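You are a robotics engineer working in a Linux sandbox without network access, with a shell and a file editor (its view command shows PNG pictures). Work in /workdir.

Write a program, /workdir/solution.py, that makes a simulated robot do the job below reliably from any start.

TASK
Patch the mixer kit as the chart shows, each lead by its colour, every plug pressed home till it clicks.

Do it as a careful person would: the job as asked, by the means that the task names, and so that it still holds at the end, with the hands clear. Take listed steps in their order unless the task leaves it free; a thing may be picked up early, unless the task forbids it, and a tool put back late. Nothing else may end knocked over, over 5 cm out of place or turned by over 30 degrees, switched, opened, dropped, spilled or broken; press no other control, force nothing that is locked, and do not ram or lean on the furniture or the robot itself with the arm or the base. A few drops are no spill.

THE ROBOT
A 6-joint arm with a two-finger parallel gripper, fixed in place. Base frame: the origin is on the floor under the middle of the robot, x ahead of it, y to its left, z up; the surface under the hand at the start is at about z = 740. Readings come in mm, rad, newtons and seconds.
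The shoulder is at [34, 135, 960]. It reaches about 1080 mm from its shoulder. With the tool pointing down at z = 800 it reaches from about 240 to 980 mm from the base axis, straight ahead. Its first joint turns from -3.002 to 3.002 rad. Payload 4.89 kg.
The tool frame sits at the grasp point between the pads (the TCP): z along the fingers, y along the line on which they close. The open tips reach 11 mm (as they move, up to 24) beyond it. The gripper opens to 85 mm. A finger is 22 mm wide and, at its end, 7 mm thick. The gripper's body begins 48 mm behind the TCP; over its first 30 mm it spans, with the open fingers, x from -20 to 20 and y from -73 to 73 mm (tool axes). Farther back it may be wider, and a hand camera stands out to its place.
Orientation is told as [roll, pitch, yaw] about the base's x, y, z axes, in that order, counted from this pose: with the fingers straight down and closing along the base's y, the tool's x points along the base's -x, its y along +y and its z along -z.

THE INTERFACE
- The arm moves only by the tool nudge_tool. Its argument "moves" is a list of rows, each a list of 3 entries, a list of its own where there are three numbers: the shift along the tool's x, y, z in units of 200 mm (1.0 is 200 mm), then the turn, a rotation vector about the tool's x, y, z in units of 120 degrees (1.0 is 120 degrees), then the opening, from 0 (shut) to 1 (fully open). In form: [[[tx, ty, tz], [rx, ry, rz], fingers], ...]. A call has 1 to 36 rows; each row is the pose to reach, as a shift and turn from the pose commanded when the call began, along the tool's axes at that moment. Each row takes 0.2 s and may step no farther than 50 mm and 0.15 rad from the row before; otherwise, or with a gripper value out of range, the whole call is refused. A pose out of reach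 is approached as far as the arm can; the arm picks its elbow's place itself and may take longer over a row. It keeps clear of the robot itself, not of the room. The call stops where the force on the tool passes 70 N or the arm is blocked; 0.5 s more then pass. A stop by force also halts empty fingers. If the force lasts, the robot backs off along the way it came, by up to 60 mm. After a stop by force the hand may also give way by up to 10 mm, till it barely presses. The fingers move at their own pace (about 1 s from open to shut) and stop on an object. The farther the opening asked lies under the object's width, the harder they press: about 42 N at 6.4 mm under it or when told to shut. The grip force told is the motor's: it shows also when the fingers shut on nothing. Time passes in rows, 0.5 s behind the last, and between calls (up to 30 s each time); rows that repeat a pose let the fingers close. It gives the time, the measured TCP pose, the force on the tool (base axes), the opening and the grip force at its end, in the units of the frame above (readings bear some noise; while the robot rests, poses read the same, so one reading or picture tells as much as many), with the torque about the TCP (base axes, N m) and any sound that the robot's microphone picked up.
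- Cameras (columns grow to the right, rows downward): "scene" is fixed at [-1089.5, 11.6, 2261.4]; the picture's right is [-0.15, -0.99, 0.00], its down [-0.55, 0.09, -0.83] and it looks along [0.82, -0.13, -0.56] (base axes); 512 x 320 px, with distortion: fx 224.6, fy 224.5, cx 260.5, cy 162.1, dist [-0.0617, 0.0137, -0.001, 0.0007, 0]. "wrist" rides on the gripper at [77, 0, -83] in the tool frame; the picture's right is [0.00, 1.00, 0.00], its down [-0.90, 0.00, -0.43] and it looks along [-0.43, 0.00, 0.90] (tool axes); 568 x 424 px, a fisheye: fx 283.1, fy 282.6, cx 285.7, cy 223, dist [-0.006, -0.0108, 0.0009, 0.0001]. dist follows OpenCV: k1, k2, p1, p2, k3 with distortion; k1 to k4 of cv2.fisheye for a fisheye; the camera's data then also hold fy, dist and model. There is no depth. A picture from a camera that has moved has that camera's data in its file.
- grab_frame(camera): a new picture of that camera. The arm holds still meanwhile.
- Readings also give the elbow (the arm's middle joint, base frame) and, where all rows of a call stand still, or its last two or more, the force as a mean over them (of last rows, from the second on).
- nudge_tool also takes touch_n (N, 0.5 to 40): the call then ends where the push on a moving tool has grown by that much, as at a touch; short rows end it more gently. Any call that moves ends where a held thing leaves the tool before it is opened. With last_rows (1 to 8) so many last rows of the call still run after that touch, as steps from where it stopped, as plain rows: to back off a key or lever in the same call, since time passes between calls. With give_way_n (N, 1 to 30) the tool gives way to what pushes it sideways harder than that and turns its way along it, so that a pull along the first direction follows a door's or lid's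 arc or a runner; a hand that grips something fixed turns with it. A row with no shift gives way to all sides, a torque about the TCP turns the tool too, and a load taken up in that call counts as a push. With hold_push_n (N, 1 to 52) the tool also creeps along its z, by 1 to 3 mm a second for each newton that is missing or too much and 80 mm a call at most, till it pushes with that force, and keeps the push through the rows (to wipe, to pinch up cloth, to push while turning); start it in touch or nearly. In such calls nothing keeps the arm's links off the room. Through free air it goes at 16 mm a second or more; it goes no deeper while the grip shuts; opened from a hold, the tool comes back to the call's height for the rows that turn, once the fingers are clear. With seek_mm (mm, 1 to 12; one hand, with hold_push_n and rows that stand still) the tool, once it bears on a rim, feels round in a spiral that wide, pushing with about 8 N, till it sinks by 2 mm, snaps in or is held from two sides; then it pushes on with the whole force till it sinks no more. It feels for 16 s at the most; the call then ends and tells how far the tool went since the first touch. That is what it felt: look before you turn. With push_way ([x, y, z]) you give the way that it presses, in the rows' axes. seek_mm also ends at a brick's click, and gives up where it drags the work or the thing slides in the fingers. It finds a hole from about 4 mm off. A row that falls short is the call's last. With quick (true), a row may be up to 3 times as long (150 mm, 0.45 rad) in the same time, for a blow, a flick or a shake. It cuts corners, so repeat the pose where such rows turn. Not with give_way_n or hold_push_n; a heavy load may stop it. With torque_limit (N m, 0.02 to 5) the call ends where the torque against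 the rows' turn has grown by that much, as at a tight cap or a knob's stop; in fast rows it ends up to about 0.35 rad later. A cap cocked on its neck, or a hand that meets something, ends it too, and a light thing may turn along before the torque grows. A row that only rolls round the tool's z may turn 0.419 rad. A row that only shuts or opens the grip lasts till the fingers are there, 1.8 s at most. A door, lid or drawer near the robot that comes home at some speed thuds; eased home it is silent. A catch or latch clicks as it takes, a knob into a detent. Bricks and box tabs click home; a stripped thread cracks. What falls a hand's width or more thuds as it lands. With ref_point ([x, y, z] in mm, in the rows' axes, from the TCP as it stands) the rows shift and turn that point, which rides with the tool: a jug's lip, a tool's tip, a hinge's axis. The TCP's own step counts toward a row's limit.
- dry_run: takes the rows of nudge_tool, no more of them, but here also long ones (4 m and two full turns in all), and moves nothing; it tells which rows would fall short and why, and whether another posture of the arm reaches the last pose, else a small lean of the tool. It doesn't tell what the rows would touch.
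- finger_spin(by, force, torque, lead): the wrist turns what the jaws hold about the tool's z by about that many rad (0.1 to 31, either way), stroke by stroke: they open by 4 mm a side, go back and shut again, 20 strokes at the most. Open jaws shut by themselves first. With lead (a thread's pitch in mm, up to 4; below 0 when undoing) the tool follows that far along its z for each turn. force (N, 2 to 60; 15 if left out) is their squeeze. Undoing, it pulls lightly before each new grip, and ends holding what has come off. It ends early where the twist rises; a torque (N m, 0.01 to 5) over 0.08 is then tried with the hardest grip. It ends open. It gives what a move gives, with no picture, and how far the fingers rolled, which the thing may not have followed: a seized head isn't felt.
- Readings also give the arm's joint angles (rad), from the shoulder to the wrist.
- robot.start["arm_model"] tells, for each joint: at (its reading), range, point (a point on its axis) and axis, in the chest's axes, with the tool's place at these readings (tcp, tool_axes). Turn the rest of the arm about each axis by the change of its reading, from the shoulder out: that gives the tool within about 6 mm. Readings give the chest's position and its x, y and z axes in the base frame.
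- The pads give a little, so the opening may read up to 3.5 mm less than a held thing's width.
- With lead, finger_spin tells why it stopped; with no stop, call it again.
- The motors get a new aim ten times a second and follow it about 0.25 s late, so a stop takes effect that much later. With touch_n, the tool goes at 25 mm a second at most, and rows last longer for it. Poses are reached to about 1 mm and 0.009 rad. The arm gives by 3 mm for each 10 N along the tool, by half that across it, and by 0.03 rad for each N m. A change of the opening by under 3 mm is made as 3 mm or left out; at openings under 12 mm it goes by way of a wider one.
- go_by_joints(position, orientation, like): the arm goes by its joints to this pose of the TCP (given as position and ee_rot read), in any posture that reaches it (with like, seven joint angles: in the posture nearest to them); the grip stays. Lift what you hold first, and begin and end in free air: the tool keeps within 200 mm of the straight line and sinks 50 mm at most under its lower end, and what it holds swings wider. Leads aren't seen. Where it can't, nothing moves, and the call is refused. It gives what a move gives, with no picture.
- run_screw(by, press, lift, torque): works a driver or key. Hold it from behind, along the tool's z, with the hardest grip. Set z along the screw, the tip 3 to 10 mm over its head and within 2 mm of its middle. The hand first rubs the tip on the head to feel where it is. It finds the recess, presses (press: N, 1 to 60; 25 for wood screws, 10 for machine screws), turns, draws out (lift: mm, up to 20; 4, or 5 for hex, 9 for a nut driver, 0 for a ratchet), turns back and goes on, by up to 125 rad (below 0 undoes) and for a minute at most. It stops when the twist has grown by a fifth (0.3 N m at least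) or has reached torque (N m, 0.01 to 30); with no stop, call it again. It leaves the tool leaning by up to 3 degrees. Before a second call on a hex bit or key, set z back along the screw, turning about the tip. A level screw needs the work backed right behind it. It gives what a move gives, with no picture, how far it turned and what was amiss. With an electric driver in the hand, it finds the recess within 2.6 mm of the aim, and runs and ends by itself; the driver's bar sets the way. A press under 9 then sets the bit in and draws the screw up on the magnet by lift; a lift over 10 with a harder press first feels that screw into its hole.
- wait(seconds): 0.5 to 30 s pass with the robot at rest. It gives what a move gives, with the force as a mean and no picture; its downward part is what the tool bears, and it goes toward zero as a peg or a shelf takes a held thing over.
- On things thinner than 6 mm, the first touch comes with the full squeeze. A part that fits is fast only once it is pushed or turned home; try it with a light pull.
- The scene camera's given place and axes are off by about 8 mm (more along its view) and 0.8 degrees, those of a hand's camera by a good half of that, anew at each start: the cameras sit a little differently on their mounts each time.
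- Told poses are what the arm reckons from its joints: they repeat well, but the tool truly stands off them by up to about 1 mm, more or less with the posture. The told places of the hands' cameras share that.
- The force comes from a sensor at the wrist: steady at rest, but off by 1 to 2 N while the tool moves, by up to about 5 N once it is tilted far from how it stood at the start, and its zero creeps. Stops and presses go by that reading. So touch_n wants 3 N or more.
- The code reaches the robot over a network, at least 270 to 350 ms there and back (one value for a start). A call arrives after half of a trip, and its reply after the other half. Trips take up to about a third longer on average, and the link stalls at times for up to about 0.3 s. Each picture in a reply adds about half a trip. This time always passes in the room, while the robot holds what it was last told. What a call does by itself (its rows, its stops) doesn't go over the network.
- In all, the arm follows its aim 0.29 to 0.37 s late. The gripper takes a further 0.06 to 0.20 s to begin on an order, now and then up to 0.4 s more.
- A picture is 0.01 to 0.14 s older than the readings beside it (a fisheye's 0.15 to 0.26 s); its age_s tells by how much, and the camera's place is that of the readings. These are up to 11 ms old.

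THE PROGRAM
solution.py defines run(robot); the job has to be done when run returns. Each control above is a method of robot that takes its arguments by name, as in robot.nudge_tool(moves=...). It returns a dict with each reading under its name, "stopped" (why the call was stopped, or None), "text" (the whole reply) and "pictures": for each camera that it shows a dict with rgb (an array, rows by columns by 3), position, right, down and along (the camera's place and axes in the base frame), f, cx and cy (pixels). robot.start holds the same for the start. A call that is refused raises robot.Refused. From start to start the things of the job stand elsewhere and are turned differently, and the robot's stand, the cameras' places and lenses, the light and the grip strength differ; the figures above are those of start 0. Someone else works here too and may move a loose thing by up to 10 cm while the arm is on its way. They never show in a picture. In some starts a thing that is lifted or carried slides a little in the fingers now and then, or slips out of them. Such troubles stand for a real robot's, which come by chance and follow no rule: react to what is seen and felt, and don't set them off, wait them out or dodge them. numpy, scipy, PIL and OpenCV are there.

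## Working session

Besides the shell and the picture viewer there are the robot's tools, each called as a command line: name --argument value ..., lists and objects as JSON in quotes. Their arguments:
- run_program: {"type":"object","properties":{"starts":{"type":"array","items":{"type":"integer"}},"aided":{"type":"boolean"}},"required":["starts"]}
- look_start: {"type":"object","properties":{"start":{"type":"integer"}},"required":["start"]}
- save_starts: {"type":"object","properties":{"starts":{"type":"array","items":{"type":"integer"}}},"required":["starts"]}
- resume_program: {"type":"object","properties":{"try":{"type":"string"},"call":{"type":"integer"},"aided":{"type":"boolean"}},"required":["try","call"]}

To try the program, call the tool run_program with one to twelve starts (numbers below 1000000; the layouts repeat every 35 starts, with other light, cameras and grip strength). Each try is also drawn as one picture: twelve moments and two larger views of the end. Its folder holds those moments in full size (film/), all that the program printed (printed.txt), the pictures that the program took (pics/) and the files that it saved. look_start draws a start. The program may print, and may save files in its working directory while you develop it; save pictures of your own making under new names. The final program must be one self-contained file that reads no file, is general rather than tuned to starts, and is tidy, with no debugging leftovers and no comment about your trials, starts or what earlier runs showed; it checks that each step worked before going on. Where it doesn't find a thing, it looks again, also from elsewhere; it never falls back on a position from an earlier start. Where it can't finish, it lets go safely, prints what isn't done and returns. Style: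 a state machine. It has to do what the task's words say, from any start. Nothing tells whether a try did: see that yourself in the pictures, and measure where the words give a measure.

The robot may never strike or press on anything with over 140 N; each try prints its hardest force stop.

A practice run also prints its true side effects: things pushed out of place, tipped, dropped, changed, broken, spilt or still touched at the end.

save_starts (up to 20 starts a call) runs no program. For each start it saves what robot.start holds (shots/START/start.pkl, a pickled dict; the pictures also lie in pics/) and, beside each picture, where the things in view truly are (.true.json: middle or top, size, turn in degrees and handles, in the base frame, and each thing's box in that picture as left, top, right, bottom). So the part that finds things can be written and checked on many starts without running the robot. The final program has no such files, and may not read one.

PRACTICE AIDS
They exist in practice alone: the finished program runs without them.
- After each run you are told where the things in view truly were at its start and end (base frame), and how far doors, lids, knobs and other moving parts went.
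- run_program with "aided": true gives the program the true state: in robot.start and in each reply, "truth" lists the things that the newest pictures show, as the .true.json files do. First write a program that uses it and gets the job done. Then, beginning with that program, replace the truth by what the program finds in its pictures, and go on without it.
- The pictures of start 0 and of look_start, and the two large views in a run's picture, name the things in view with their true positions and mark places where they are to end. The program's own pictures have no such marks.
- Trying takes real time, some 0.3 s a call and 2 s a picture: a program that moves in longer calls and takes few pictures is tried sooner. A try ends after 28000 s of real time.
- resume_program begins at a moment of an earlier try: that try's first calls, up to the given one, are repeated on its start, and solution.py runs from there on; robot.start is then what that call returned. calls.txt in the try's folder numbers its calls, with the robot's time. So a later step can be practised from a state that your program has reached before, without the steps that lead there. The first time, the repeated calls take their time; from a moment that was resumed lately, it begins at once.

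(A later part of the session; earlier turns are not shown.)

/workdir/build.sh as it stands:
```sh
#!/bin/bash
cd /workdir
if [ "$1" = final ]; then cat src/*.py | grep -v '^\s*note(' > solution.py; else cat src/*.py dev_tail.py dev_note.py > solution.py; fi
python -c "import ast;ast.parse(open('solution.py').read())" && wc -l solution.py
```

```bash
cd /workdir && cat src/60_job.py
```

```text
# ---------------------------------------------------------------- the job

# The leads are patched from right to left, and the hand leans away from those that are done (degrees from u).
LEANS = {"CAMERA A": 180, "CAMERA B": 180, "CAMERA C": -90, "ENCODER": -90, "ROUTER": -90,
         "IN 1": 180, "IN 2": 180, "IN 3": 180, "PROGRAM": 90, "NETWORK": 90}
SEARCH_STATIONS = ((-170, 110), (500, 110), (160, -120), (-130, -110), (450, -110), (-330, 60), (660, 60), (160, 110))
INSPECTIONS = ((160, 0.0, 0.45), (60, -0.7, 0.45), (260, 0.7, 0.45), (160, 0.0, 0.7), (160, 0.0, 0.15),
               (60, -1.4, 0.6), (260, 1.4, 0.6))
WORK_AREA = ((-460.0, -335.0), (790.0, 400.0))
SKY, LEASH = 235.0, 300.0

# A loose lead is let down no farther in front than this (v), or its swinging end may go over the table's edge.
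FRONT_LIMIT = -190.0
TRIES = (8, 16)
VEERS = (0, 55, -55, 130)

# The steps of pressing home: force, and how far the hand sways meanwhile.
PUSHES = ((20, 0), (26, 0), (26, 2), (32, 3), (38, 0), (44, 0))

# The held plug's way from over its free end to its socket, with the cable nearly taut: share of the way and height.
TOW_ARC = ((0.0, 262.0), (0.38, 240.0), (0.7, 188.0), (0.92, 125.0))


class Job:
    """The state machine: each state is a method that returns the next state, or None at the end."""

    def __init__(self, robot):
        self.hand = Hand(robot)
        self.picture = robot.start.get("pictures", {}).get("wrist")
        self.kit = self.room = self.view = self.chart_colours = None
        self.routes, self.last_seen = {}, {}
        self.attempts = collections.Counter()
        self.colour = self.socket = self.plug = self.grasp = self.rest = None
        self.neighbours, self.close_views = [], []
        self.side = self.mouth = self.rim = self.held = None
        self.misses = self.regrips = 0
        self.cluttered = self.inspected = False
        self.snags, self.carries = collections.Counter(), collections.Counter()
        self.holds, self.mistaken, self.awkward, self.shifty = {}, [], [], []
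        self.landings, self.fumbles, self.tangled = collections.Counter(), 0, set()

    # ---- ways of moving and looking

    @property
    def front(self):
        return self.kit.pose[3] - math.pi / 2

    @property
    def tether(self):
        """The socket that holds the other end of the lead in work, if any."""
        return next((name for name in self.routes[self.colour] if name in self.room.seated), None)

    @property
    def holding(self):
        return self.hand.gap == 0 and self.hand.width > 1.0

    @property
    def has_plug(self):
        """Whether the fingers lie flat on the plug's sides."""
        return self.holding and abs(self.hand.width - self.plug.breadth) < 1.5

    def clear_path(self, goals, open_air=()):
        """The poses through the goals, or None; the legs in open_air also keep above the leads."""
        poses, gap = [self.hand.pose], round(max(self.hand.width, self.hand.gap))
        least = min(-1.0, self.room.clearance(poses[0], gap, passing=True) - 2)
        for leg, goal in enumerate(goals):
            canopy = leg in open_air and bool(self.room.seated)
            parts = (join(poses[-1], goal) for join in (between, by_joints))
            part = next((part for part in parts if all(
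                self.room.clearance(pose, gap, canopy, passing=True) >= (-1.0 if leg else least) for pose in part)), None)
            if part is None:
                return None
            poses += part
        if self.hand.gap == 0 and self.tether is not None:
            spans = np.linalg.norm([p - self.kit.socket(self.tether) - 40 * UP for p, _ in poses], axis=1)
            if spans.max() > max(LEASH, spans[0] + 5):
                return None
        return poses[1:] if self.hand.can_follow(poses[1:]) else None

    def follow(self, poses):
        """Run through poses; a lead that may be caught in the kit is carried slowly, and no farther once it pulls."""
        wary = self.holding and self.colour in self.tangled
        return self.hand.follow(poses, **({"touch_n": 10} if wary else {}))

    def follow_first(self, ways):
        """Follow the first clear one of some (goals, legs in open air); False if none is clear or the arm stops."""
        for goals, open_air in ways:
            poses = self.clear_path(goals, open_air)
            if poses is not None:
                return self.follow(poses)
        note("no way")
        return False

    def travel(self, goal, gap):
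        """Take the empty hand to a pose through free air: straight if that is clear, else up, across and down."""
        start, sky = self.hand.pose, self.kit.table + SKY
        home = viewing_pose(self.kit.world([160, -40, 0]), 400, self.front)
        ways = [([lifted(start, sky), lifted(goal, sky), goal], [1]),
                ([raised(start, 60), lifted(goal, sky), goal], [1]), ([lifted(start, sky), raised(goal, 60), goal], [1]),
                ([lifted(start, sky), home, lifted(goal, sky), goal], [1, 2]),
                ([raised(start, 60), home, raised(goal, 60), goal], []), ([home, raised(goal, 60), goal], [])]
        if start[0][2] > self.kit.table + 75:
            ways.insert(0, ([goal], [0]) if goal[0][2] > self.kit.table + 75 else ([raised(goal, 45), goal], [0]))
        self.hand.gap = gap
        return self.follow_first(ways)

    def bring(self, goal):
        """Take the held plug to a pose, over the seated plugs."""
        start, table = self.hand.pose, self.kit.table
        ways = []
        for height, share in itertools.product((200, 240, 160), (0.4, 0.15, 0.7)):
            midway = at_height(start[0] + share * (goal[0] - start[0]), table + height)
            ways += [([raised(start, 35), (midway, R), lifted(goal, table + height), goal], [])
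                     for R in (start[1], halfway(start, goal), goal[1])]
        return self.follow_first(ways)

    def arch(self, pose, height):
        """Poses that take the held plug from a low pose to upright over the other end of its lead.

        There the hand can turn without winding the cable round itself."""
        grasp, foot = self.grasp, at_height(self.kit.socket(self.tether), self.kit.table)
        face, (way, _, top) = pose[0] + pose[1] @ grasp.face, (pose[1] @ grasp.axes).T
        out = at_height(face - foot, 0.0)
        if way[2] < -0.7:
            aside = heading(bearing(top) + math.copysign(math.pi / 2, cross(top, out)[2]))
            return [raised(pose, 80), grasp.holding(foot + 115 * aside + 0.92 * height * UP, -UP, heading(bearing(top)))]
        ahead = heading(bearing(way))
        return [(pose[0] + 35 * UP - 0.04 * out, pose[1]),
                grasp.holding(foot + 0.72 * out + 0.62 * height * UP, unit(ahead - UP), unit(ahead + UP)),
                grasp.holding(foot + 45 * ahead + height * UP, -UP, ahead)]

    def swing(self, goal):
        """Take the held plug of a lead whose other end is seated to a pose."""
        ways = [(self.arch(self.hand.pose, height) + self.arch(goal, height)[::-1] + [goal], []) for height in (290, 240)]
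        poses = next(filter(None, itertools.starmap(self.clear_path, ways)), None)
        if poses is not None:
            return self.follow(poses)
        note("no swing")
        return self.bring(goal)

    def hang_ways(self, spot, way, top):
        """Ways to lift the loose lead till it hangs and to take it over a spot, round the front of the board."""
        start, kit = self.hand.pose, self.kit
        here = self.grasp.tip(start)
        u, v, _ = kit.local(here)
        corner = kit.world([u, min(v, -130.0), 0])
        inward = unit(at_height(-here, 0.0))
        for facing, lower, drawn_in in itertools.product(((way, top), (-UP, inward)), (0, 50), (0.0, 0.25, 0.6)):
            places = [at_height(here + drawn_in * (corner - here), kit.table + 480 - lower),
                      at_height(corner + drawn_in * (spot - corner), kit.table + 450 - lower)]
            yield [raised(start, 50), *[self.grasp.holding(place, *facing) for place in places],
                   self.grasp.holding(at_height(spot, kit.table + 380), way, top)]

    def tow(self, hover):
        """Take the first plug of a lead to its socket so that the other one is left in front, its cable stretched."""
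        kit, grasp = self.kit, self.grasp
        second = next(name for name in self.routes[self.colour] if name != self.socket)
        places = [place for place in landing_places(self.room, self.colour, self.socket, self.neighbours)
                  if plan_plugging(self.room, place, NO_SPHERES, second) is not None]
        skipped = self.landings[self.colour] % max(len(places), 1)
        self.landings[self.colour] += 1
        for place, away in itertools.product(places[skipped:] + places[:skipped], (2.1, 2.8, 1.6)):
            out = place.angles[0]
            top = heading(out - math.copysign(away, wrap(out - self.side)))
            arc = [grasp.holding(at_height(place.face + share * (self.mouth - place.face), kit.table + height), -UP, top)
                   for share, height in TOW_ARC]
            if min(self.room.clearance(pose, 20) for pose in arc) < 0 or not self.hand.can_reach(arc[0]):
                continue
            arc[-1] = grasp.holding(arc[-1][0] + arc[-1][1] @ grasp.face, -UP, heading(self.side))
            for goals in self.hang_ways(place.face, -UP, top):
                poses = self.clear_path(goals + arc + [hover])
                if poses is not None:
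                    note("tow", kit.local(place.face), math.degrees(bearing(top @ kit.axes)), len(poses))
                    self.last_seen[self.colour] = place.middle
                    return self.follow(poses)
        note("no tow")
        return self.bring(hover)

    def look_at(self, target, distance, sides, slant):
        """A picture of a target from the first of the sides that the arm can get to, or None."""
        for extra, side in itertools.product((0, 50), sides):
            pose = viewing_pose(target, distance + extra, side, slant)
            if self.room.clearance(pose, LOOK_GAP, canopy=bool(self.room.seated)) > 5 and self.travel(pose, LOOK_GAP):
                return self.hand.look()
        return None

    def side_view(self, plug, side):
        """A close picture of a lying plug from its left (1) or right (-1), or None."""
        across, points = heading(plug.angles[0] + side * math.pi / 2), plug.along(np.array([4.0, -14.0, -42.0])) + 4 * UP
        lens_sides = plug.angles[0] + np.array([0, 0.6, 1.3, 2.0, 2.6, -0.5]) * side
        for (aside, height), lens_side in itertools.product(((105, 205), (115, 260), (55, 230), (60, 300)), lens_sides):
            slant = max(0.0, math.atan2(aside * across @ heading(lens_side), height))
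            pose = viewing_pose(plug.middle, 0.0, lens_side, slant)
            pose = (pose[0] + aside * across + height * UP, pose[1])
            sight = View(self.picture, pose, 0.0, self.hand.mount)
            if (sight.shows(points).all() and self.room.in_sight(sight.place, points)
                    and self.room.clearance(pose, LOOK_GAP, bool(self.room.seated)) > 0 and self.travel(pose, LOOK_GAP)):
                return self.hand.look()
        return None

    def loose_plugs(self, view, centre, reach):
        """The plugs on the table round a centre, the clearest first, less what has proved to be something else."""
        found = [item for colour in LEADS
                 for item in spot_plugs(view, colour, self.kit, centre, reach, hidden=self.room.mask(view, colour))]
        return [plug for score, plug in sorted(found, key=lambda item: -item[0])
                if score > 0.7 and np.all(np.diff([WORK_AREA[0], self.kit.local(plug.middle)[:2], WORK_AREA[1]], axis=0) > 0)
                and count_near(plug.middle, self.mistaken) < 2]

    def plan(self, plug, neighbours, cables=NO_SPHERES):
        """(cost, grasp, pose to lay it at), or None; the last is None where the plug can go straight to its socket."""
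        litter, failures = np.vstack([plug_litter(neighbours), cables]), count_near(plug.middle, self.awkward)
        plan = plan_plugging(self.room, plug, litter, self.socket) if failures == 0 else None
        if plan is not None:
            return plan[0] + np.linalg.norm(plug.face - self.kit.socket(self.socket)) / 200, plan[1], None
        grasps = moving_grasps(self.room, plug, litter, failures)
        plan = plan_laying(self.room, [grasp for _, grasp in grasps], neighbours, self.socket, self.tether) if grasps else None
        return plan and (20 + grasps[0][0] + 5 * failures + np.linalg.norm(plug.face) / 200, *plan)

    # ---- states

    def find_kit(self):
        hand = self.hand
        view = View(hand.robot.start["pictures"]["wrist"], hand.pose, hand.width)
        for spare in ([600, 200], [550, -100], [450, 450], [700, 100], [600, 200]):
            outline = board_outline(view)
            middle = at_height(spare, TABLE_GUESS) if outline is None else outline[0]
            hand.go(viewing_pose(middle, 400, bearing(middle) + math.pi), gap=LOOK_GAP)
            view = hand.look()
            outline = board_outline(view)
            if outline is None:
                continue
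            middle, _, angle = outline
            side = angle - math.copysign(math.pi / 2, heading(angle + math.pi / 2) @ middle)
            hand.go(viewing_pose(middle, 330, side))
            self.view = hand.look()
            self.kit = recognise_kit(self.view)
            if self.kit is not None:
                self.room = Room(self.kit)
                return self.calibrate
            view = self.view
        return self.finish

    def calibrate(self):
        views = [self.view]
        for u, distance, side, slant in ((110, 225, -1.2, 0.25), (160, 200, 0, 0), (160, 230, 0, 0.55), (220, 225, 1.2, 0.25)):
            views.append(self.look_at(self.kit.world([u, 50, 45]), distance, [self.front + side], slant))
        views = [view for view in views if view is not None]
        for reach in (12.0, 3.0):
            sightings = sight_sockets(views, self.kit, reach)
            self.kit, self.hand.mount, miss = fit_kit(sightings, self.kit, self.hand.mount)
        self.room.kit = self.kit
        note("kit", self.kit.pose, miss, len(sightings), "base", self.kit.local([0, 0, 740]))
        self.attempts["kit"] += 1
        return self.find_kit if (miss > 1.0 or len(sightings) < 20) and self.attempts["kit"] < 3 else self.find_chart

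    def find_chart(self):
        for u, distance, side, slant in ((160, 330, 0, 0.7), (160, 400, 0, 0.8), (100, 360, -0.4, 0.6), (220, 360, 0.4, 0.6)):
            self.view = self.look_at(self.kit.world([u, 320, 130]), distance, [self.front + side], slant)
            found = self.view and locate_chart(self.view, self.kit)
            if found:
                self.room.chart, self.chart_colours = found
                return self.read_chart
        return self.finish

    def read_chart(self):
        chart, views = self.room.chart, [self.view]
< truncated lines 269-345 >
...eighbours, cables) if share > 0.6 else None
            note(" litter", len(cables), plan and plan[0])
            if plan is not None:
                _, self.grasp, self.rest = plan
                return self.pick_up
        self.mistaken.append(spotted.middle)
        return self.next_plug

    def unplug(self):
        """The lead's free plug can't be had: take the seated one out again, so as to draw the free one forward."""
        hand, socket = self.hand, self.tether
        pose, grasp = self.holds[socket]
        note("UNPLUG", socket)
        self.fumbles = 0
        if not self.travel(backed_off(pose, 60), grasp.plug.breadth + 12) or not hand.go(pose, step=5, touch_n=8):
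            note("UNPLUG BLOCKED", hand.reply["stopped"])
            hand.go(backed_off(hand.pose, 50))
            return self.next_plug
        hand.grip(0)
        hand.shift(35 * UP, step=2.0)
        self.grasp, self.plug = grasp, grasp.plug
        note(" pulled", hand.width, hand.force, hand.reply["stopped"], hand.reply.get("heard"))
        if not self.has_plug:
            return self.let_go
        self.socket, hand.popped = self.routes[self.colour][0], False
        self.room.unseat(socket)
        self.tangled.add(self.colour)
        return self.carry

    def pick_up(self):
        hand = self.hand
        note("grasp", math.degrees(self.grasp.tilt), self.grasp.gap, self.rest is not None, self.grasp.by_cable)
        if not self.travel(self.grasp.above(25), self.grasp.gap):
            note("TRAVEL FAILED", hand.reply["stopped"])
            self.awkward.append(self.plug.middle)
            return self.next_plug
        view = hand.look()
        plug, share = fit_plug([view], self.plug, 2.0)
        if share < 0.3 or np.linalg.norm(plug.middle - self.plug.middle) > 4:
            note("MOVED", share, plug.face - self.plug.face)
            self.shifty.append(self.plug.middle)
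            if count_near(self.plug.middle, self.shifty, 3.0) < 2:
                return self.next_plug
        else:
            self.plug = fit_plug(self.close_views + [view], self.plug, 3.0)[0]
        self.plug = settled(self.plug, self.kit.table)
        self.grasp = self.grasp.onto(self.plug)
        if not hand.go(self.grasp.above(8), self.grasp.pose, step=8, touch_n=4):
            note("TOUCHED", hand.pose[0] - self.grasp.pose[0], hand.force)
            if hand.pose[0][2] > self.grasp.pose[0][2] + 5:
                return self.fumble
            hand.shift(1.0 * UP)
        return self.close_fingers

    def close_fingers(self):
        hand, plug = self.hand, self.plug
        hand.grip(0)
        flat = plug.kind != "bnc" and not self.grasp.by_cable
        if flat and self.holding and min(abs(hand.width - plug.breadth), abs(hand.width - plug.depth)) > 0.5:
            note("CANTED", hand.width)
            hand.grip(hand.width + 5)
            hand.grip(0)
        self.grasp.taken_at(hand.pose)
        note("gripped", hand.width, hand.reply["grasp_force"], plug=plug)
        if flat and abs(hand.width - plug.depth) < abs(hand.width - plug.breadth):
            self.grasp.plug = self.plug = Plug(self.colour, plug.face, plug.angles + [0, 0, math.pi / 2])
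        widest = 8.0 if self.grasp.by_cable else math.hypot(plug.breadth, plug.depth * flat) + 1.5
        if not self.holding or hand.width > widest:
            return self.fumble
        if self.rest is not None:
            return self.lay_down
        return self.carry if self.has_plug else self.put_back

    def fumble(self):
        self.awkward.append(self.plug.middle)
        return self.let_go

    def put_back(self):
        """The hold will not do for plugging in: find a place to lay the plug and take it anew."""
        if not self.holding:
            return self.let_go
        plan = plan_laying(self.room, [self.grasp], self.neighbours, self.socket, self.tether)
        note("PUT BACK", plan is not None)
        self.rest = plan[1] if plan else self.grasp.pose
        return self.lay_down

    def lay_down(self):
        hand, grasp, above = self.hand, self.grasp, raised(self.rest, 20)
        if self.tether is None:
            face, (way, _, top) = above[0] + above[1] @ grasp.face, (above[1] @ grasp.axes).T
            out = max(0.0, self.kit.local(face)[1] - FRONT_LIMIT)
            spots = [at_height(face - out * self.kit.v - back * way, self.kit.table + 85) for back in (140 - out / 2, 50, 0)]
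            ways = [(goals + [grasp.holding(spot, way, top), above], [])
                    for spot in spots for goals in self.hang_ways(spot, way, top)]
            if not self.follow_first(ways) and self.holding:
                self.bring(above)
        else:
            self.swing(above)
        if self.holding:
            tip, gap = grasp.tip(hand.pose), round(grasp.gap)
            drops = np.arange(0.0, tip[2] - self.room.support(tip) - 4, 2.0)
            clear = itertools.takewhile(lambda drop: self.room.clearance(raised(hand.pose, -drop), gap) > 1, drops)
            hand.shift(-max(clear, default=0.0) * UP, step=6, touch_n=4)
        return self.let_go

    def let_go(self):
        hand = self.hand
        note("let go", hand.width, hand.reply["stopped"])
        self.last_seen[self.colour] = hand.pose[0]
        hand.grip(self.grasp.gap)
        hand.shift(60 * UP)
        note("laid", snap=self)
        return self.next_plug

    def carry(self):
        side = plugging_side(self.room, self.grasp, self.socket, VEERS[self.carries[self.socket] % len(VEERS)])
        if side is None:
            return self.put_back
        kit, self.side, self.held = self.kit, side[1], self.grasp
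        self.mouth, self.rim = kit.socket(self.socket), None
        self.misses = self.regrips = 0
        self.cluttered = False
        hover = self.grasp.over(self.mouth, self.side, 28)
        arrived = self.tow(hover) if self.tether is None else self.swing(hover)
        note("hover", math.degrees(wrap(self.side - kit.pose[3])), self.hand.width, self.hand.force, self.hand.reply["stopped"])
        return self.aim if arrived and self.has_plug else self.put_back

    def aim(self):
        """Look at the held plug and the socket together, and set the one over the other."""
        hand = self.hand
        for _ in range(2):
            before, views = self.held, []
            for pose in (before.over(self.mouth, self.side, 24), before.showing(self.mouth, self.side, 10)):
                hand.go(pose, step=5, touch_n=5)
                views.append(hand.look())
            view, (slip, match) = views[-1], find_slip(views, self.grasp)
            note("aim", slip[:2], math.degrees(slip[2]), match, grasp=self.grasp)
            if not self.has_plug or match < 0.4 or abs(slip[2]) > 0.35:
                return self.withdraw
            slight = np.linalg.norm(self.grasp.after(slip).tip(hand.pose) - self.grasp.tip(hand.pose)) < 2.5
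            self.held = self.grasp.after(slip * (0.5 if slight and self.rim is None else 1.0))
            if np.linalg.norm(self.held.tip(hand.pose) - before.tip(hand.pose)) < 4.0:
                break
        sight = find_mouth(view, self.kit, self.socket, self.side)
        self.cluttered, hand.tare = self.cluttered or sight is None, hand.force
        if sight is not None and self.rim is None:
            self.mouth = view.place + sight * (sight @ (self.mouth - view.place))
        elif sight is not None:
            self.mouth = view.place + sight * (self.held.tip(self.rim)[2] - view.place[2]) / sight[2]
        note(" mouth", sight is not None, (self.mouth - self.kit.socket(self.socket)) @ self.kit.axes)
        return self.enter

    @property
    def depth(self):
        """How far the held plug's tip is under the socket's mouth."""
        return self.mouth[2] - self.held.tip(self.hand.pose)[2]

    def enter(self):
        """Lower the plug till it touches: a cable if that is early, else the plate or the inside of the socket."""
        hand = self.hand
        hand.clicked = False
        hand.go(self.held.over(self.mouth, self.side, 3), step=5, touch_n=5)
        hand.go(self.held.over(self.mouth, self.side, -7), step=1.5, touch_n=6)
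        note(" enter", self.depth, hand.force @ self.kit.axes)
        if hand.clicked or self.depth > 3.0:
            return self.press_home
        return self.snagged if self.depth < -2.8 else self.feel

    def feel(self):
        """Find out whether the tip is in the hole, and feel round for the hole if it is not."""
        hand, touch, depth = self.hand, self.hand.pose, self.depth
        if depth > 0.8:
            hand.press_down(12, np.zeros((5, 3)))
            note(" try", self.depth)
            if self.depth > depth + 0.65:
                return self.press_home
            hand.ease()
        hand.press_down(7, np.zeros((3, 3)), seek_mm=4)
        note(" SEEK", self.depth, (self.held.tip(hand.pose) - self.mouth) @ self.kit.axes, hand.reply["stopped"])
        self.rim = touch if self.rim is None or touch[0][2] > self.rim[0][2] else self.rim
        return self.press_home if hand.clicked or self.depth > depth + 1.2 else self.missed

    def snagged(self):
        """A cable lies across the socket: brush it off, or come down anew with the hand turned another way."""
        hand = self.hand
        self.snags[self.socket] += 1
        note(" SWEEP", self.snags[self.socket])
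        hand.ease()
        hand.shift((max(self.depth, 0) + 8) * UP, step=5)
        self.cluttered = True
        if not self.has_plug or self.snags[self.socket] % 6 == 0:
            return self.withdraw
        if self.snags[self.socket] % 3:
            return self.sweep
        self.carries[self.socket] += 1
        return self.carry

    def sweep(self):
        hand, over = self.hand, functools.partial(self.held.over, side=self.side)
        way = heading(self.side + math.pi * (0.0, 1.0, 0.5, 1.0, 1.5)[self.snags[self.socket] % 5])
        beside, beyond = self.mouth - 13 * way, self.mouth + 22 * way
        if hand.go(over(beside, height=10), over(beside, height=1.5), step=4, touch_n=4):
            hand.go(over(beyond, height=1.5), over(self.mouth, height=1.5), step=5, touch_n=6)
        hand.shift(8 * UP)
        return self.aim

    def missed(self):
        hand = self.hand
        self.misses += 1
        note(" MISSED", self.misses)
        hand.ease()
        hand.shift((max(self.depth, 0) + 6) * UP)
        return self.aim if self.misses < 3 and self.has_plug else self.withdraw

    def press_home(self):
        """Press harder step by step till the plug clicks, but not onto what may be a cable under it."""
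        hand, lean, start = self.hand, heading(self.side), self.depth
        back = (self.mouth - self.held.tip(hand.pose)) @ lean * lean
        centring = np.outer(np.minimum(np.arange(1, 9) / 3, 1), 0.7 * back)
        sway = np.outer([0, 1, 1, 0, -1, -1, 0, 0], lean)
        depths, last = [start], 14
        for force, shifts in [(14, centring)] + [(force, reach * sway) for force, reach in PUSHES]:
            stuck = force > 32 or force > 26 and depths[-1] - depths[-3] < 0.5
            if hand.clicked or self.depth > self.plug.shape["nose"] + 3 or stuck and self.regrips == 0:
                break
            if force > 20 and self.regrips == 0 and self.depth < min(start + 1, 3.5):
                return self.missed
            if stuck and self.cluttered and self.snags[self.socket] < 5:
                return self.snagged
            hand.press_down(force, shifts)
            depths, last = depths + [self.depth], force
            note(" push", force, self.depth, (self.held.tip(hand.pose) - self.mouth)[:2] @ self.kit.axes[:2, :2], hand.force @ self.kit.axes, hand.reply.get("heard"))
        if hand.clicked:
            hand.press_down(min(last, 26), np.zeros((5, 3)))
            note(" follow", self.depth, hand.force[2])
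        hand.ease()
        if hand.clicked:
            return self.release
        if self.depth > 4.5 and self.regrips < 2:
            return self.regrip
        return self.snagged if self.cluttered else self.withdraw

    def regrip(self):
        """The plug sticks part way in: let it stand up by itself in the socket, and take it anew."""
        hand = self.hand
        self.regrips += 1
        hand.grip(self.plug.breadth + 6)
        hand.go(self.grasp.over(self.mouth, self.side, 4.5 - self.plug.shape["nose"]), step=3, touch_n=8)
        hand.grip(0)
        self.held = self.grasp
        note(" REGRIP", hand.width, hand.force)
        return self.press_home if self.has_plug else self.let_go

    def withdraw(self):
        hand = self.hand
        hand.ease()
        hand.shift((max(self.depth, 0) + 30) * UP, step=5)
        note("WITHDRAW", hand.width, hand.force)
        self.carries[self.socket] += 1
        return self.put_back

    def release(self):
        hand = self.hand
        self.room.seat(self.socket, self.colour)
        self.holds[self.socket], self.fumbles = (self.grasp.over(self.mouth, self.side, -self.plug.shape["nose"]), self.grasp), 0
        hand.grip(self.plug.breadth + 14)
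        p, R = backed_off(hand.pose, 50)
        tops = [(at_height(p * drawn_in, self.kit.table + SKY), R) for drawn_in in (1.0, 0.94, 0.88)]
        free = hand.go((p, R), next((top for top in tops if joints_for(*top) is not None), tops[-1]), step=5, touch_n=5)
        note("released", free, hand.force, hand.reply["stopped"], hand.pose[0][2] - self.kit.table, snap=self)
        return self.next_plug

    def recover(self):
        """A call was refused, or a picture made no sense: put down what is held and go on, or give up."""
        self.attempts["recover"] += 1
        if self.attempts["recover"] > 6:
            return self.give_up
        if not self.routes:
            return self.find_kit
        return self.withdraw if self.holding else self.next_plug

    def give_up(self):
        if self.holding:
            self.hand.grip(self.grasp.gap)
        self.hand.go(lifted(self.hand.pose, TABLE_GUESS + SKY), step=5, touch_n=8)
        return self.report

    def finish(self):
        if self.room is not None:
            self.travel(viewing_pose(self.kit.world([160, 40, 0]), 470, self.front), FULL_GAP)
        return self.report

    def report(self):
        undone = [f"the {colour} lead in {socket}" for colour, sockets in self.routes.items()
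                  for socket in sockets if socket not in self.room.seated]
        if not self.routes:
            print("Nothing is patched:", "the kit was not found." if self.room is None else "the chart could not be read.")
        elif undone:
            print("Not plugged in:", ", ".join(undone))
        return None


def run(robot):
    job = Job(robot)
    state = job.find_kit
    while state is not None:
        try:
            state = state()
        except (robot.Refused, ValueError, IndexError, cv2.error):
            state = job.report if state == job.give_up else job.recover
```

```bash
cd /workdir && sed -n 262,350p src/60_job.py
```

```text
            if found:
                self.room.chart, self.chart_colours = found
                return self.read_chart
        return self.finish

    def read_chart(self):
        chart, views = self.room.chart, [self.view]
        for across, up, distance in ((-110, 175, 230), (110, 175, 230), (-110, 100, 230), (110, 100, 230), (0, 150, 280)):
            view = self.look_at(chart.at(float(across), float(up)), distance, [bearing(-chart.back)], 0.8)
            views += [view] if view else []
            routes = read_routes(views, chart, self.chart_colours)
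            if routes is not None:
                self.routes = dict(sorted(routes.items(), key=lambda route: -SOCKETS[route[1][1]][1][0]))
                note("routes", self.routes, len(views))
                return self.next_plug
        return self.finish

    def next_plug(self):
        if self.hand.popped:
            return self.inspect
        for tries, (colour, sockets) in itertools.product(TRIES, self.routes.items()):
            socket = next((name for name in sockets if name not in self.room.seated), None)
            if socket is not None and self.attempts[socket] < tries:
                self.colour, self.socket, self.inspected = colour, socket, False
                self.attempts[socket] += 1
                self.fumbles += 1
                note("=====", colour, socket)
                return self.unplug if self.tether is not None and self.fumbles > 3 else self.search
        return self.finish if self.inspected else self.inspect

    def inspect(self):
        """See that every plug that clicked is still in its socket; one that cables hide is looked at from other sides."""
        self.hand.popped, self.inspected = False, True
        unseen = dict(self.room.seated)
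        for u, side, slant in INSPECTIONS:
            view = self.look_at(self.kit.world([u, 60, 60]), 340, [self.front + side], slant) if unseen else None
            for socket, colour in list(unseen.items()) if view else []:
                stands = plug_stands(view, self.kit, socket, colour)
                note("  stands", socket, stands)
                if stands is not None:
                    del unseen[socket]
                if stands is False:
                    note("CHECK FAILED", socket)
                    self.room.unseat(socket)
                    self.tangled.add(colour)
        note("unseen", list(unseen))
        return self.next_plug

    def search(self):
        stations = [self.kit.world([u, v, 0]) for u, v in SEARCH_STATIONS]
        if self.colour in self.last_seen:
            known = at_height(self.last_seen[self.colour], self.kit.table)
            stations = [known] + sorted(stations, key=lambda station: np.linalg.norm(station - known))
        for station in stations[:4] if self.tether else stations:
            view = self.look_at(station, 360, self.front + np.array([0, 0.8, -0.8, 1.6, -1.6]), 0.1)
            if view is None:
                continue
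            found = self.loose_plugs(view, station, 280)
            self.last_seen.update({plug.colour: plug.middle for plug in found[::-1]})
            plans = [(self.plan(plug, [other for other in found if other is not plug]), plug)
                     for plug in found if plug.colour == self.colour]
            plans = [((plan[0] if plan else 50) + 12 * count_near(plug.middle, self.mistaken), plug)
                     for plan, plug in plans if plan or self.room.support(plug.face) == self.kit.table]
            note("search", self.kit.local(station)[:2], [self.kit.local(p.middle)[:2].round() for p in found if p.colour == self.colour], [c for c, _ in plans])
            if plans:
                self.view, self.plug = view, min(plans, key=lambda item: item[0])[1]
                self.neighbours = [other for other in found if other is not self.plug]
                return self.measure
        note("NOT FOUND", truth=self)
        if self.tether is not None:
            return self.unplug
        self.attempts[self.socket] += 3
        return self.next_plug

    def measure(self):
        spotted = self.plug
        self.close_views = [view for view in (self.side_view(spotted, side) for side in (1, -1)) if view is not None]
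        if self.close_views:
            self.plug, share = fit_any_roll([self.view] + self.close_views, level_by_parallax(spotted, self.view, self.close_views))
            note("measured", share, len(self.close_views), math.degrees(wrap(self.plug.angles[0] - self.kit.pose[3])), math.degrees(self.plug.angles[2]), plug=self.plug)
            self.neighbours = [fit_plug([self.view] + self.close_views, other, 0.3)[0]
                               if np.linalg.norm(other.middle - spotted.middle) < 60 else other for other in self.neighbours]
            cables = cable_litter([self.view] + self.close_views, self.plug, self.kit.table)
            plan = self.plan(self.plug, self.neighbours, cables) if share > 0.6 else None
            note(" litter", len(cables), plan and plan[0])
            if plan is not None:
                _, self.grasp, self.rest = plan
                return self.pick_up
        self.mistaken.append(spotted.middle)
```

```bash
cd /workdir && cat dev_note.py sm.sh lg.sh t_seat.py; ./build.sh
```

```text
import pickle, time as _time
np.set_printoptions(precision=1, suppress=True, linewidth=200)
DEV = {"n": 0, "truth": [], "views": []}
_look = Hand.look
def _dev_look(self):
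    r = self.robot.grab_frame(camera="wrist")
    DEV["truth"] = r.get("truth", []); DEV["hand"] = self
    r["hand"] = self.reply; r["mount"] = self.mount; r["call"] = self.robot.n
    DEV["views"].append(r)
    return View(r["pictures"]["wrist"], self.pose, self.width, self.mount)
Hand.look = _dev_look
def _fmt(a):
    if isinstance(a, (float, np.floating)): return f"{a:.2f}"
    if isinstance(a, (list, tuple)): return "[" + " ".join(_fmt(x) for x in a) + "]"
    return str(a)
def _true(colour, mid):
    T = [t for t in DEV["truth"] if t["name"] == colour + " plug"]
    return min(T, key=lambda t: np.linalg.norm(np.array(t["centre"]) - mid), default=None)
def note(*a, plug=None, grasp=None, snap=None, truth=None):
    s = " ".join(_fmt(x) for x in a)
    if grasp is not None:
        p, R = DEV["hand"].pose
        way = R @ grasp.axes[:, 0]; c = p + R @ grasp.face + way * (grasp.plug.shape["nose"] - 40) / 2
        t = _true(grasp.plug.colour, c)
        if t: s += f" | inhand err(way,across,top) {(np.array(t['centre']) - c) @ R @ grasp.axes} tilt {t['tilt']}"
    if plug is not None:
        c = plug.along((plug.shape["nose"] - 40) / 2); t = _true(plug.colour, c)
        s += f" ang {np.degrees(plug.angles)} z {plug.middle[2]:.1f}"
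        if t: s += f" | err {(c - t['centre']) @ plug.axes} true yaw {t['yaw'] + 90} tilt {t['tilt']}"
    if truth is not None:
        s += " | " + " ".join(f"{truth.kit.local(t['centre']).round()} t{t['tilt']}" for t in DEV["truth"] if t["name"] == truth.colour + " plug")
    if snap is not None and SNAP:
        j = snap; k = j.kit
        v = j.look_at(k.world([160, 70, 0]), 470, [j.front], 0.15)
        if v is not None:
            im = np.clip(v.sample(grid(k.world([160, 0, 30]), k.u, -k.v, 440, 290, 2.0)), 0, 255).astype(np.uint8)[:, :, ::-1].copy()
            cv2.putText(im, f"{j.colour} {j.socket} {a[0]}", (3, 284), 0, 0.5, (0, 0, 255)); cv2.imwrite(f"snap{DEV['n']:02d}.png", im); DEV["n"] += 1
    with open("log.txt", "a") as f: print(f"{DEV['hand'].reply['time']:.0f}s #{len(DEV['views'])} c{DEV['hand'].robot.n}" if "hand" in DEV else "", s, file=f)
class _Counting:
    def __init__(s, r, n): s.r, s.n, s.start, s.Refused = r, n, r.start, r.Refused
    def __getattr__(s, k):
        def f(**kw):
            s.n += 1
            r = getattr(s.r, k)(**kw)
            if k == "dry_run":
                if "would fall short" in r: print(s.n, "DRY", r["text"][-150:], file=open("replies.txt", "a"))
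            elif k != "grab_frame":
                with open("replies.txt", "a") as f:
                    m = kw.get("moves", [[[0, 0, 0], 0, 0]])
                    print(s.n, k, len(m), np.array(m[-1][0]) * 200, {a: b for a, b in kw.items() if a not in ("moves", "push_way")}, "|", r["position"], r["wrist_force"], r["finger_gap"], r.get("heard"), r["stopped"],
                          [l for l in r["text"].split("\n") if l.startswith("out of")], file=f)
            return r
        return f
class _P(pickle.Pickler):
    def persistent_id(s, o):
        if isinstance(o, _Counting): return "ROBOT"
        if isinstance(o, type) and globals().get(o.__name__) is o: return o.__name__
class _U(pickle.Unpickler):
    def persistent_load(s, i): return s.robot if i == "ROBOT" else globals()[i]
def run(robot):
    import glob
    robot = _Counting(robot, RESUME[1] if RESUME else 0)
    if RESUME:
        f = sorted(glob.glob(f"/workdir/runs/{RESUME[0]}/st{RESUME[-1]:03d}_*.pkl"))[0]
        u = _U(open(f, "rb")); u.robot = robot; name, job = u.load(); job.hand.reply = robot.start; DEV["hand"] = job.hand
        for k, v in Job(robot).__dict__.items(): job.__dict__.setdefault(k, v)
    else:
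        job = Job(robot); name = "find_kit"
    state = getattr(job, name)
    try:
        k = 0
        while state is not None:
            if state.__name__ in KEEP:
                k += 1
                with open(f"st{robot.n:03d}_{k:03d}_{state.__name__}.pkl", "wb") as f: _P(f).dump((state.__name__, job))
            if state.__name__ in HOOKS: state = HOOKS[state.__name__](job)
            else:
                try: state = state()
                except (robot.Refused, ValueError, IndexError, cv2.error):
                    import traceback; print(traceback.format_exc()[-700:]); note("EXCEPTION FAILED")
                    state = job.report if state == job.give_up else job.recover
    finally:
        pickle.dump(DEV["views"], open("views.pkl", "wb"))
        print("END", len(job.room.seated) if job.room else None)
#!/bin/bash
# summary of notable events of runs
for r in "$@"; do echo "== $r"; ./lg.sh $r 170 | awk '
/=====/{cur=$4" "$5$6; tag=$1" "$2; n[cur]++; if(n[cur]>1)print tag,"RETRY",cur; next}
/ tow /{tow=$4" "$5}
/measured/{ if(tow!=""){print "   land",cur,"aim",tow,"got",got,"yaw",$6,"roll",$7,"tilt",$NF; tow=""}; if($4<0.75)print cur,$0 ; next}
/search/{ if(match($0,/\[\[[^]]*\]/)) got=substr($0,RSTART+1,RLENGTH-1); next}
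/ aim /{ s=$4; gsub(/\[/,"",s); if(s+0>3||s+0<-3||$6+0>6||$6+0<-6||$7+0<0.6)print cur,$0; next}
/released False|TOUCHED|MISSED|SWEEP|SEEK|REGRIP|WITHDRAW|PUT BACK|UNPLUG|NOT FOUND|MOVED|FAILED|no way|no tow|no swing|let go|pulled|POP|CHECK|push (38|44)/{print cur,$0}
/hover/{ if($NF!="None")print cur,$0}
' | cut -c1-150; done
#!/bin/bash
# compact log
sed -E 's/^[0-9]+s //; s/ +/ /g; s/\[ /[/g; s/ \]/]/g; s/ ang \[[^]]*\] z [0-9.]+//; s/inhand err\(way,across,top\)/ih/; s/true yaw [-0-9.]+ //; s/\.00//g' runs/$1/log.txt | cut -c1-${2:-150}
from dv import *
# how the seated plugs stand at the end (or over time with a socket name)
if sys.argv[1] in SOCKETS:
    s,run=sys.argv[1:3]; k=job(run+'/st*next_plug.pkl').kit; last=None
    for i,r in enumerate(replies(run)):
        for t in r.get('truth',[]):
            d=(np.array(t['centre'])-k.socket(s))@k.axes
            if 'plug' in t['name'] and np.linalg.norm(d-15*UP)<8 and (last is None or np.abs(d-last).max()>0.4): last=d; print(i+1,d.round(1),t['tilt'])
else:
  for run in sorted(r[5:] for p in sys.argv[1:] for r in glob.glob('runs/'+p)):
    j=job(run+'/st*next_plug.pkl'); k=j.kit; S={}
    for r in replies(run)[-3:]:
        for t in r.get('truth',[]):
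            for s in SOCKETS:
                d=(np.array(t['centre'])-k.socket(s))@k.axes
                if 'plug' in t['name'] and np.linalg.norm(d-15*UP)<8: S[s]=(t['centre'][2]-(792 if SOCKETS[s][1][1]>50 else 780),t['tilt'])
    print(run,' '.join(f'{S[s][0]:.0f}/{S[s][1]}' if s in S else '--' for s in SOCKETS))
1948 solution.py
```

run_program --starts '[24,26,27,28,29,32,33,34]' --aided true

```text
start 24: the program ran to its end; ended at 694 s after 367 calls; force stops 0; side effects: none; picture: runs/034_start24/film.png
truly, at the start (base frame, mm): red lead middle [257.0, 696.0, 743.0]; red plug middle [318.0, 595.0, 747.0], turned -139.0 degrees; red plug middle [351.0, 624.0, 747.0], turned -139.0 degrees; yellow lead middle [345.0, 768.0, 743.0]; yellow plug middle [447.0, 707.0, 747.0], turned -111.0 degrees; blue lead middle [147.0, 550.0, 743.0]; blue plug middle [248.0, 489.0, 747.0], turned -110.0 degrees; blue plug middle [264.0, 530.0, 747.0], turned -110.0 degrees; black lead middle [868.0, 131.0, 744.0]; black plug middle [773.0, 202.0, 746.0], turned 43.0 degrees; black plug middle [801.0, 227.0, 746.0], turned 48.0 degrees; green lead middle [820.0, 105.0, 744.0]; green plug middle [700.0, 113.0, 746.0], turned 75.0 degrees; green plug middle [709.0, 151.0, 746.0], turned 78.0 degrees
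truly, at the end (base frame, mm): red lead middle [487.0, 458.0, 806.0]; red plug middle [381.0, 461.0, 795.0], turned 46.0 degrees; red plug middle [546.0, 470.0, 807.0], turned -130.0 degrees; yellow lead middle [539.0, 399.0, 808.0]; yellow plug middle [438.0, 404.0, 795.0], turned 51.0 degrees; yellow plug middle [582.0, 434.0, 807.0], turned -171.0 degrees; blue lead middle [533.0, 433.0, 828.0]; blue plug middle [494.0, 347.0, 795.0], turned 133.0 degrees; blue plug middle [508.0, 508.0, 807.0], turned -132.0 degrees; black lead middle [621.0, 342.0, 839.0]; black plug middle [555.0, 286.0, 796.0], turned 134.0 degrees; black plug middle [622.0, 393.0, 808.0], turned 136.0 degrees; green lead middle [608.0, 267.0, 828.0]; green plug middle [616.0, 226.0, 794.0], turned 134.0 degrees; green plug middle [663.0, 352.0, 806.0], turned 135.0 degrees; patch chart middle [771.0, 584.0, 873.0], turned -44.0 degrees
END 10

start 26: the program ran to its end; ended at 817 s after 405 calls; force stops 0; side effects: none; picture: runs/034_start26/film.png
truly, at the start (base frame, mm): red lead middle [213.0, 683.0, 743.0]; red plug middle [294.0, 596.0, 747.0], turned -127.0 degrees; red plug middle [320.0, 631.0, 747.0], turned -127.0 degrees; yellow lead middle [344.0, 762.0, 743.0]; yellow plug middle [435.0, 686.0, 747.0], turned -119.0 degrees; yellow plug middle [457.0, 725.0, 747.0], turned -119.0 degrees; blue lead middle [156.0, 546.0, 743.0]; blue plug middle [265.0, 498.0, 747.0], turned -103.0 degrees; blue plug middle [275.0, 541.0, 747.0], turned -103.0 degrees; black lead middle [921.0, 193.0, 743.0]; black plug middle [818.0, 253.0, 746.0], turned 49.0 degrees; black plug middle [847.0, 286.0, 746.0], turned 49.0 degrees; green lead middle [763.0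, 35.0, 743.0]; green plug middle [681.0, 123.0, 746.0], turned 33.0 degrees; green plug middle [718.0, 146.0, 746.0], turned 33.0 degrees
truly, at the end (base frame, mm): red lead middle [490.0, 509.0, 824.0]; red plug middle [382.0, 460.0, 795.0], turned 146.0 degrees; red plug middle [545.0, 471.0, 807.0], turned 70.0 degrees; yellow lead middle [536.0, 406.0, 808.0]; yellow plug middle [438.0, 403.0, 795.0], turned 50.0 degrees; yellow plug middle [582.0, 434.0, 807.0], turned -145.0 degrees; blue lead middle [537.0, 430.0, 836.0]; blue plug middle [494.0, 347.0, 795.0], turned 136.0 degrees; blue plug middle [508.0, 507.0, 807.0], turned -142.0 degrees; black lead middle [619.0, 344.0, 838.0]; black plug middle [555.0, 287.0, 796.0], turned 135.0 degrees; black plug middle [622.0, 393.0, 808.0], turned 136.0 degrees; green lead middle [682.0, 287.0, 816.0]; green plug middle [616.0, 226.0, 794.0], turned 135.0 degrees; green plug middle [663.0, 352.0, 806.0], turned -45.0 degrees; patch chart middle [804.0, 568.0, 873.0], turned -41.0 degrees
END 10

start 27: the program ran to its end; ended at 1301 s after 567 calls; force stops 0; side effects: none; picture: runs/034_start27/film.png
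truly, at the start (base frame, mm): red lead middle [358.0, 725.0, 743.0]; red plug middle [422.0, 625.0, 747.0], turned -137.0 degrees; red plug middle [454.0, 655.0, 747.0], turned -137.0 degrees; yellow lead middle [457.0, 834.0, 743.0]; yellow plug middle [478.0, 716.0, 747.0], turned -159.0 degrees; yellow plug middle [519.0, 732.0, 747.0], turned -159.0 degrees; blue lead middle [248.0, 634.0, 743.0]; blue plug middle [339.0, 559.0, 747.0], turned -119.0 degrees; blue plug middle [361.0, 598.0, 747.0], turned -119.0 degrees; black lead middle [1016.0, 220.0, 743.0]; black plug middle [908.0, 269.0, 746.0], turned 55.0 degrees; black plug middle [933.0, 305.0, 746.0], turned 55.0 degrees; green lead middle [785.0, 66.0, 743.0]; green plug middle [676.0, 118.0, 746.0], turned 54.0 degrees; green plug middle [702.0, 153.0, 746.0], turned 54.0 degrees
truly, at the end (base frame, mm): red lead middle [594.0, 487.0, 832.0]; red plug middle [487.0, 496.0, 795.0], turned 49.0 degrees; red plug middle [651.0, 506.0, 807.0], turned -148.0 degrees; yellow lead middle [662.0, 445.0, 833.0]; yellow plug middle [687.0, 470.0, 807.0], turned -110.0 degrees; yellow plug middle [544.0, 439.0, 795.0], turned -126.0 degrees; blue lead middle [592.0, 479.0, 829.0]; blue plug middle [601.0, 383.0, 795.0], turned -121.0 degrees; blue plug middle [614.0, 543.0, 807.0], turned 154.0 degrees; black lead middle [672.0, 431.0, 828.0]; black plug middle [661.0, 322.0, 796.0], turned 136.0 degrees; black plug middle [729.0, 429.0, 808.0], turned -44.0 degrees; green lead middle [798.0, 315.0, 828.0]; green plug middle [770.0, 387.0, 806.0], turned 135.0 degrees; green plug middle [722.0, 261.0, 794.0], turned 135.0 degrees; patch chart middle [839.0, 576.0, 873.0], turned -44.0 degrees
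END 10

start 28: the program ran to its end; ended at 733 s after 385 calls; force stops 0; side effects: none; picture: runs/034_start28/film.png
truly, at the start (base frame, mm): red lead middle [237.0, 737.0, 743.0]; red plug middle [311.0, 645.0, 747.0], turned -131.0 degrees; red plug middle [340.0, 678.0, 747.0], turned -131.0 degrees; yellow lead middle [374.0, 834.0, 743.0]; blue lead middle [171.0, 699.0, 743.0]; blue plug middle [240.0, 602.0, 747.0], turned -134.0 degrees; blue plug middle [270.0, 634.0, 747.0], turned -134.0 degrees; green lead middle [685.0, 57.0, 743.0]; green plug middle [660.0, 174.0, 746.0], turned 22.0 degrees
truly, at the end (base frame, mm): red lead middle [494.0, 529.0, 828.0]; red plug middle [381.0, 531.0, 795.0], turned 46.0 degrees; red plug middle [545.0, 542.0, 807.0], turned -140.0 degrees; yellow lead middle [538.0, 479.0, 809.0]; yellow plug middle [438.0, 475.0, 795.0], turned 47.0 degrees; yellow plug middle [581.0, 505.0, 807.0], turned -177.0 degrees; blue lead middle [548.0, 513.0, 831.0]; blue plug middle [508.0, 578.0, 807.0], turned -104.0 degrees; blue plug middle [494.0, 418.0, 795.0], turned 134.0 degrees; black lead middle [560.0, 464.0, 828.0]; black plug middle [555.0, 357.0, 796.0], turned 136.0 degrees; black plug middle [622.0, 464.0, 808.0], turned -45.0 degrees; green lead middle [696.0, 344.0, 833.0]; green plug middle [664.0, 423.0, 806.0], turned 135.0 degrees; green plug middle [616.0, 296.0, 794.0], turned 135.0 degrees; patch chart middle [739.0, 651.0, 873.0], turned -56.0 degrees
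END 10

start 29: the program ran to its end; ended at 654 s after 333 calls; force stops 0; side effects: none; picture: runs/034_start29/film.png
truly, at the start (base frame, mm): red lead middle [193.0, 726.0, 743.0]; red plug middle [272.0, 638.0, 747.0], turned -127.0 degrees; red plug middle [299.0, 673.0, 747.0], turned -127.0 degrees; yellow lead middle [281.0, 798.0, 743.0]; yellow plug middle [350.0, 701.0, 747.0], turned -134.0 degrees; yellow plug middle [380.0, 733.0, 747.0], turned -134.0 degrees; blue lead middle [136.0, 507.0, 743.0]; blue plug middle [191.0, 402.0, 747.0], turned -142.0 degrees; blue plug middle [226.0, 429.0, 747.0], turned -142.0 degrees; black lead middle [855.0, 176.0, 743.0]; black plug middle [803.0, 282.0, 746.0], turned 15.0 degrees; black plug middle [845.0, 294.0, 746.0], turned 15.0 degrees; green lead middle [704.0, 89.0, 743.0]; green plug middle [583.0, 91.0, 746.0], turned 78.0 degrees; green plug middle [592.0, 134.0, 746.0], turned 78.0 degrees
truly, at the end (base frame, mm): red lead middle [476.0, 483.0, 830.0]; red plug middle [346.0, 495.0, 795.0], turned 39.0 degrees; red plug middle [510.0, 506.0, 807.0], turned 125.0 degrees; yellow lead middle [515.0, 445.0, 814.0]; yellow plug middle [402.0, 439.0, 795.0], turned 50.0 degrees; yellow plug middle [546.0, 470.0, 807.0], turned 174.0 degrees; blue lead middle [496.0, 482.0, 833.0]; blue plug middle [473.0, 543.0, 807.0], turned -142.0 degrees; blue plug middle [459.0, 383.0, 795.0], turned 131.0 degrees; black lead middle [587.0, 379.0, 837.0]; black plug middle [520.0, 322.0, 796.0], turned 135.0 degrees; black plug middle [587.0, 429.0, 808.0], turned 136.0 degrees; green lead middle [656.0, 314.0, 826.0]; green plug middle [628.0, 387.0, 806.0], turned 135.0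 degrees; green plug middle [581.0, 261.0, 794.0], turned 134.0 degrees; patch chart middle [631.0, 685.0, 873.0], turned -38.0 degrees
END 10

start 32: the program ran to its end; ended at 703 s after 402 calls; force stops 0; side effects: none; picture: runs/034_start32/film.png
truly, at the start (base frame, mm): red lead middle [338.0, 789.0, 743.0]; red plug middle [423.0, 706.0, 747.0], turned -124.0 degrees; red plug middle [448.0, 743.0, 747.0], turned -124.0 degrees; yellow lead middle [444.0, 887.0, 743.0]; blue lead middle [238.0, 689.0, 743.0]; blue plug middle [345.0, 637.0, 747.0], turned -106.0 degrees; blue plug middle [357.0, 679.0, 747.0], turned -106.0 degrees; black lead middle [978.0, 273.0, 743.0]; black plug middle [903.0, 365.0, 746.0], turned 28.0 degrees; black plug middle [942.0, 386.0, 746.0], turned 28.0 degrees; green lead middle [897.0, 110.0, 743.0]; green plug middle [822.0, 204.0, 746.0], turned 28.0 degrees; green plug middle [861.0, 225.0, 746.0], turned 28.0 degrees
truly, at the end (base frame, mm): red lead middle [615.0, 547.0, 832.0]; red plug middle [488.0, 566.0, 795.0], turned 53.0 degrees; red plug middle [651.0, 577.0, 807.0], turned 38.0 degrees; yellow lead middle [444.0, 887.0, 743.0]; yellow plug middle [525.0, 799.0, 747.0], turned -127.0 degrees; yellow plug middle [551.0, 834.0, 747.0], turned -127.0 degrees; blue lead middle [644.0, 538.0, 829.0]; blue plug middle [600.0, 453.0, 795.0], turned 132.0 degrees; blue plug middle [614.0, 614.0, 807.0], turned -153.0 degrees; black lead middle [978.0, 273.0, 743.0]; black plug middle [903.0, 365.0, 746.0], turned 28.0 degrees; black plug middle [942.0, 386.0, 746.0], turned 28.0 degrees; green lead middle [789.0, 421.0, 833.0]; green plug middle [722.0, 332.0, 794.0],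 turned 135.0 degrees; green plug middle [770.0, 458.0, 806.0], turned 135.0 degrees; patch chart middle [881.0, 683.0, 873.0], turned -42.0 degrees
Not plugged in: the black lead in ENCODER, the black lead in PROGRAM, the yellow lead in CAMERA B, the yellow lead in IN 3
END 6

start 33: the program ran to its end; ended at 851 s after 430 calls; force stops 0; side effects: none; picture: runs/034_start33/film.png
truly, at the start (base frame, mm): red lead middle [298.0, 645.0, 743.0]; red plug middle [396.0, 579.0, 747.0], turned -113.0 degrees; red plug middle [414.0, 620.0, 747.0], turned -113.0 degrees; yellow lead middle [485.0, 803.0, 743.0]; yellow plug middle [529.0, 693.0, 747.0], turned -147.0 degrees; yellow plug middle [566.0, 716.0, 747.0], turned -147.0 degrees; blue lead middle [279.0, 507.0, 743.0]; blue plug middle [301.0, 391.0, 747.0], turned -159.0 degrees; blue plug middle [342.0, 407.0, 747.0], turned -159.0 degrees; black lead middle [923.0, 99.0, 743.0]; black plug middle [826.0, 168.0, 746.0], turned 44.0 degrees; black plug middle [858.0, 198.0, 746.0], turned 44.0 degrees
truly, at the end (base frame, mm): red lead middle [554.0, 454.0, 809.0]; red plug middle [452.0, 461.0, 795.0], turned 45.0 degrees; red plug middle [616.0, 471.0, 807.0], turned -148.0 degrees; yellow lead middle [614.0, 394.0, 812.0]; yellow plug middle [509.0, 404.0, 795.0], turned 43.0 degrees; yellow plug middle [652.0, 434.0, 807.0], turned 77.0 degrees; blue lead middle [591.0, 422.0, 829.0]; blue plug middle [565.0, 348.0, 795.0], turned -53.0 degrees; blue plug middle [578.0, 508.0, 807.0], turned 45.0 degrees; black lead middle [631.0, 396.0, 824.0]; black plug middle [626.0, 287.0, 796.0], turned 136.0 degrees; black plug middle [693.0, 393.0, 808.0], turned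 -45.0 degrees; green lead middle [762.0, 280.0, 827.0]; green plug middle [734.0, 352.0, 806.0], turned 135.0 degrees; green plug middle [687.0, 226.0, 794.0], turned 135.0 degrees; patch chart middle [827.0, 590.0, 873.0], turned -51.0 degrees
END 10

start 34: the program ran to its end; ended at 868 s after 427 calls; force stops 0; side effects: none; picture: runs/034_start34/film.png
truly, at the start (base frame, mm): red lead middle [321.0, 761.0, 743.0]; red plug middle [340.0, 644.0, 747.0], turned -160.0 degrees; red plug middle [381.0, 659.0, 747.0], turned -160.0 degrees; yellow lead middle [413.0, 858.0, 743.0]; yellow plug middle [461.0, 749.0, 747.0], turned -145.0 degrees; yellow plug middle [497.0, 774.0, 747.0], turned -146.0 degrees; blue lead middle [211.0, 431.0, 743.0]; blue plug middle [319.0, 381.0, 747.0], turned -105.0 degrees; blue plug middle [330.0, 423.0, 747.0], turned -105.0 degrees; black lead middle [942.0, 195.0, 743.0]; black plug middle [828.0, 228.0, 746.0], turned 63.0 degrees; black plug middle [848.0, 267.0, 746.0], turned 63.0 degrees; green lead middle [713.0, 106.0, 743.0]; green plug middle [592.0, 108.0, 746.0], turned 78.0 degrees; green plug middle [601.0, 151.0, 746.0], turned 78.0 degrees
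truly, at the end (base frame, mm): red lead middle [521.0, 491.0, 809.0]; red plug middle [417.0, 496.0, 795.0], turned 45.0 degrees; red plug middle [581.0, 506.0, 807.0], turned -130.0 degrees; yellow lead middle [578.0, 425.0, 812.0]; yellow plug middle [473.0, 439.0, 795.0], turned 40.0 degrees; yellow plug middle [617.0, 469.0, 807.0], turned 95.0 degrees; blue lead middle [496.0, 501.0, 832.0]; blue plug middle [543.0, 543.0, 807.0], turned -46.0 degrees; blue plug middle [530.0, 382.0, 795.0], turned 139.0 degrees; black lead middle [594.0, 431.0, 822.0]; black plug middle [590.0, 322.0, 796.0], turned 137.0 degrees; black plug middle [658.0, 429.0, 808.0], turned -44.0 degrees; green lead middle [726.0, 315.0, 827.0]; green plug middle [699.0, 387.0, 806.0], turned 135.0 degrees; green plug middle [652.0, 261.0, 794.0], turned 135.0 degrees; patch chart middle [765.0, 589.0, 873.0], turned -48.0 degrees
END 10
```

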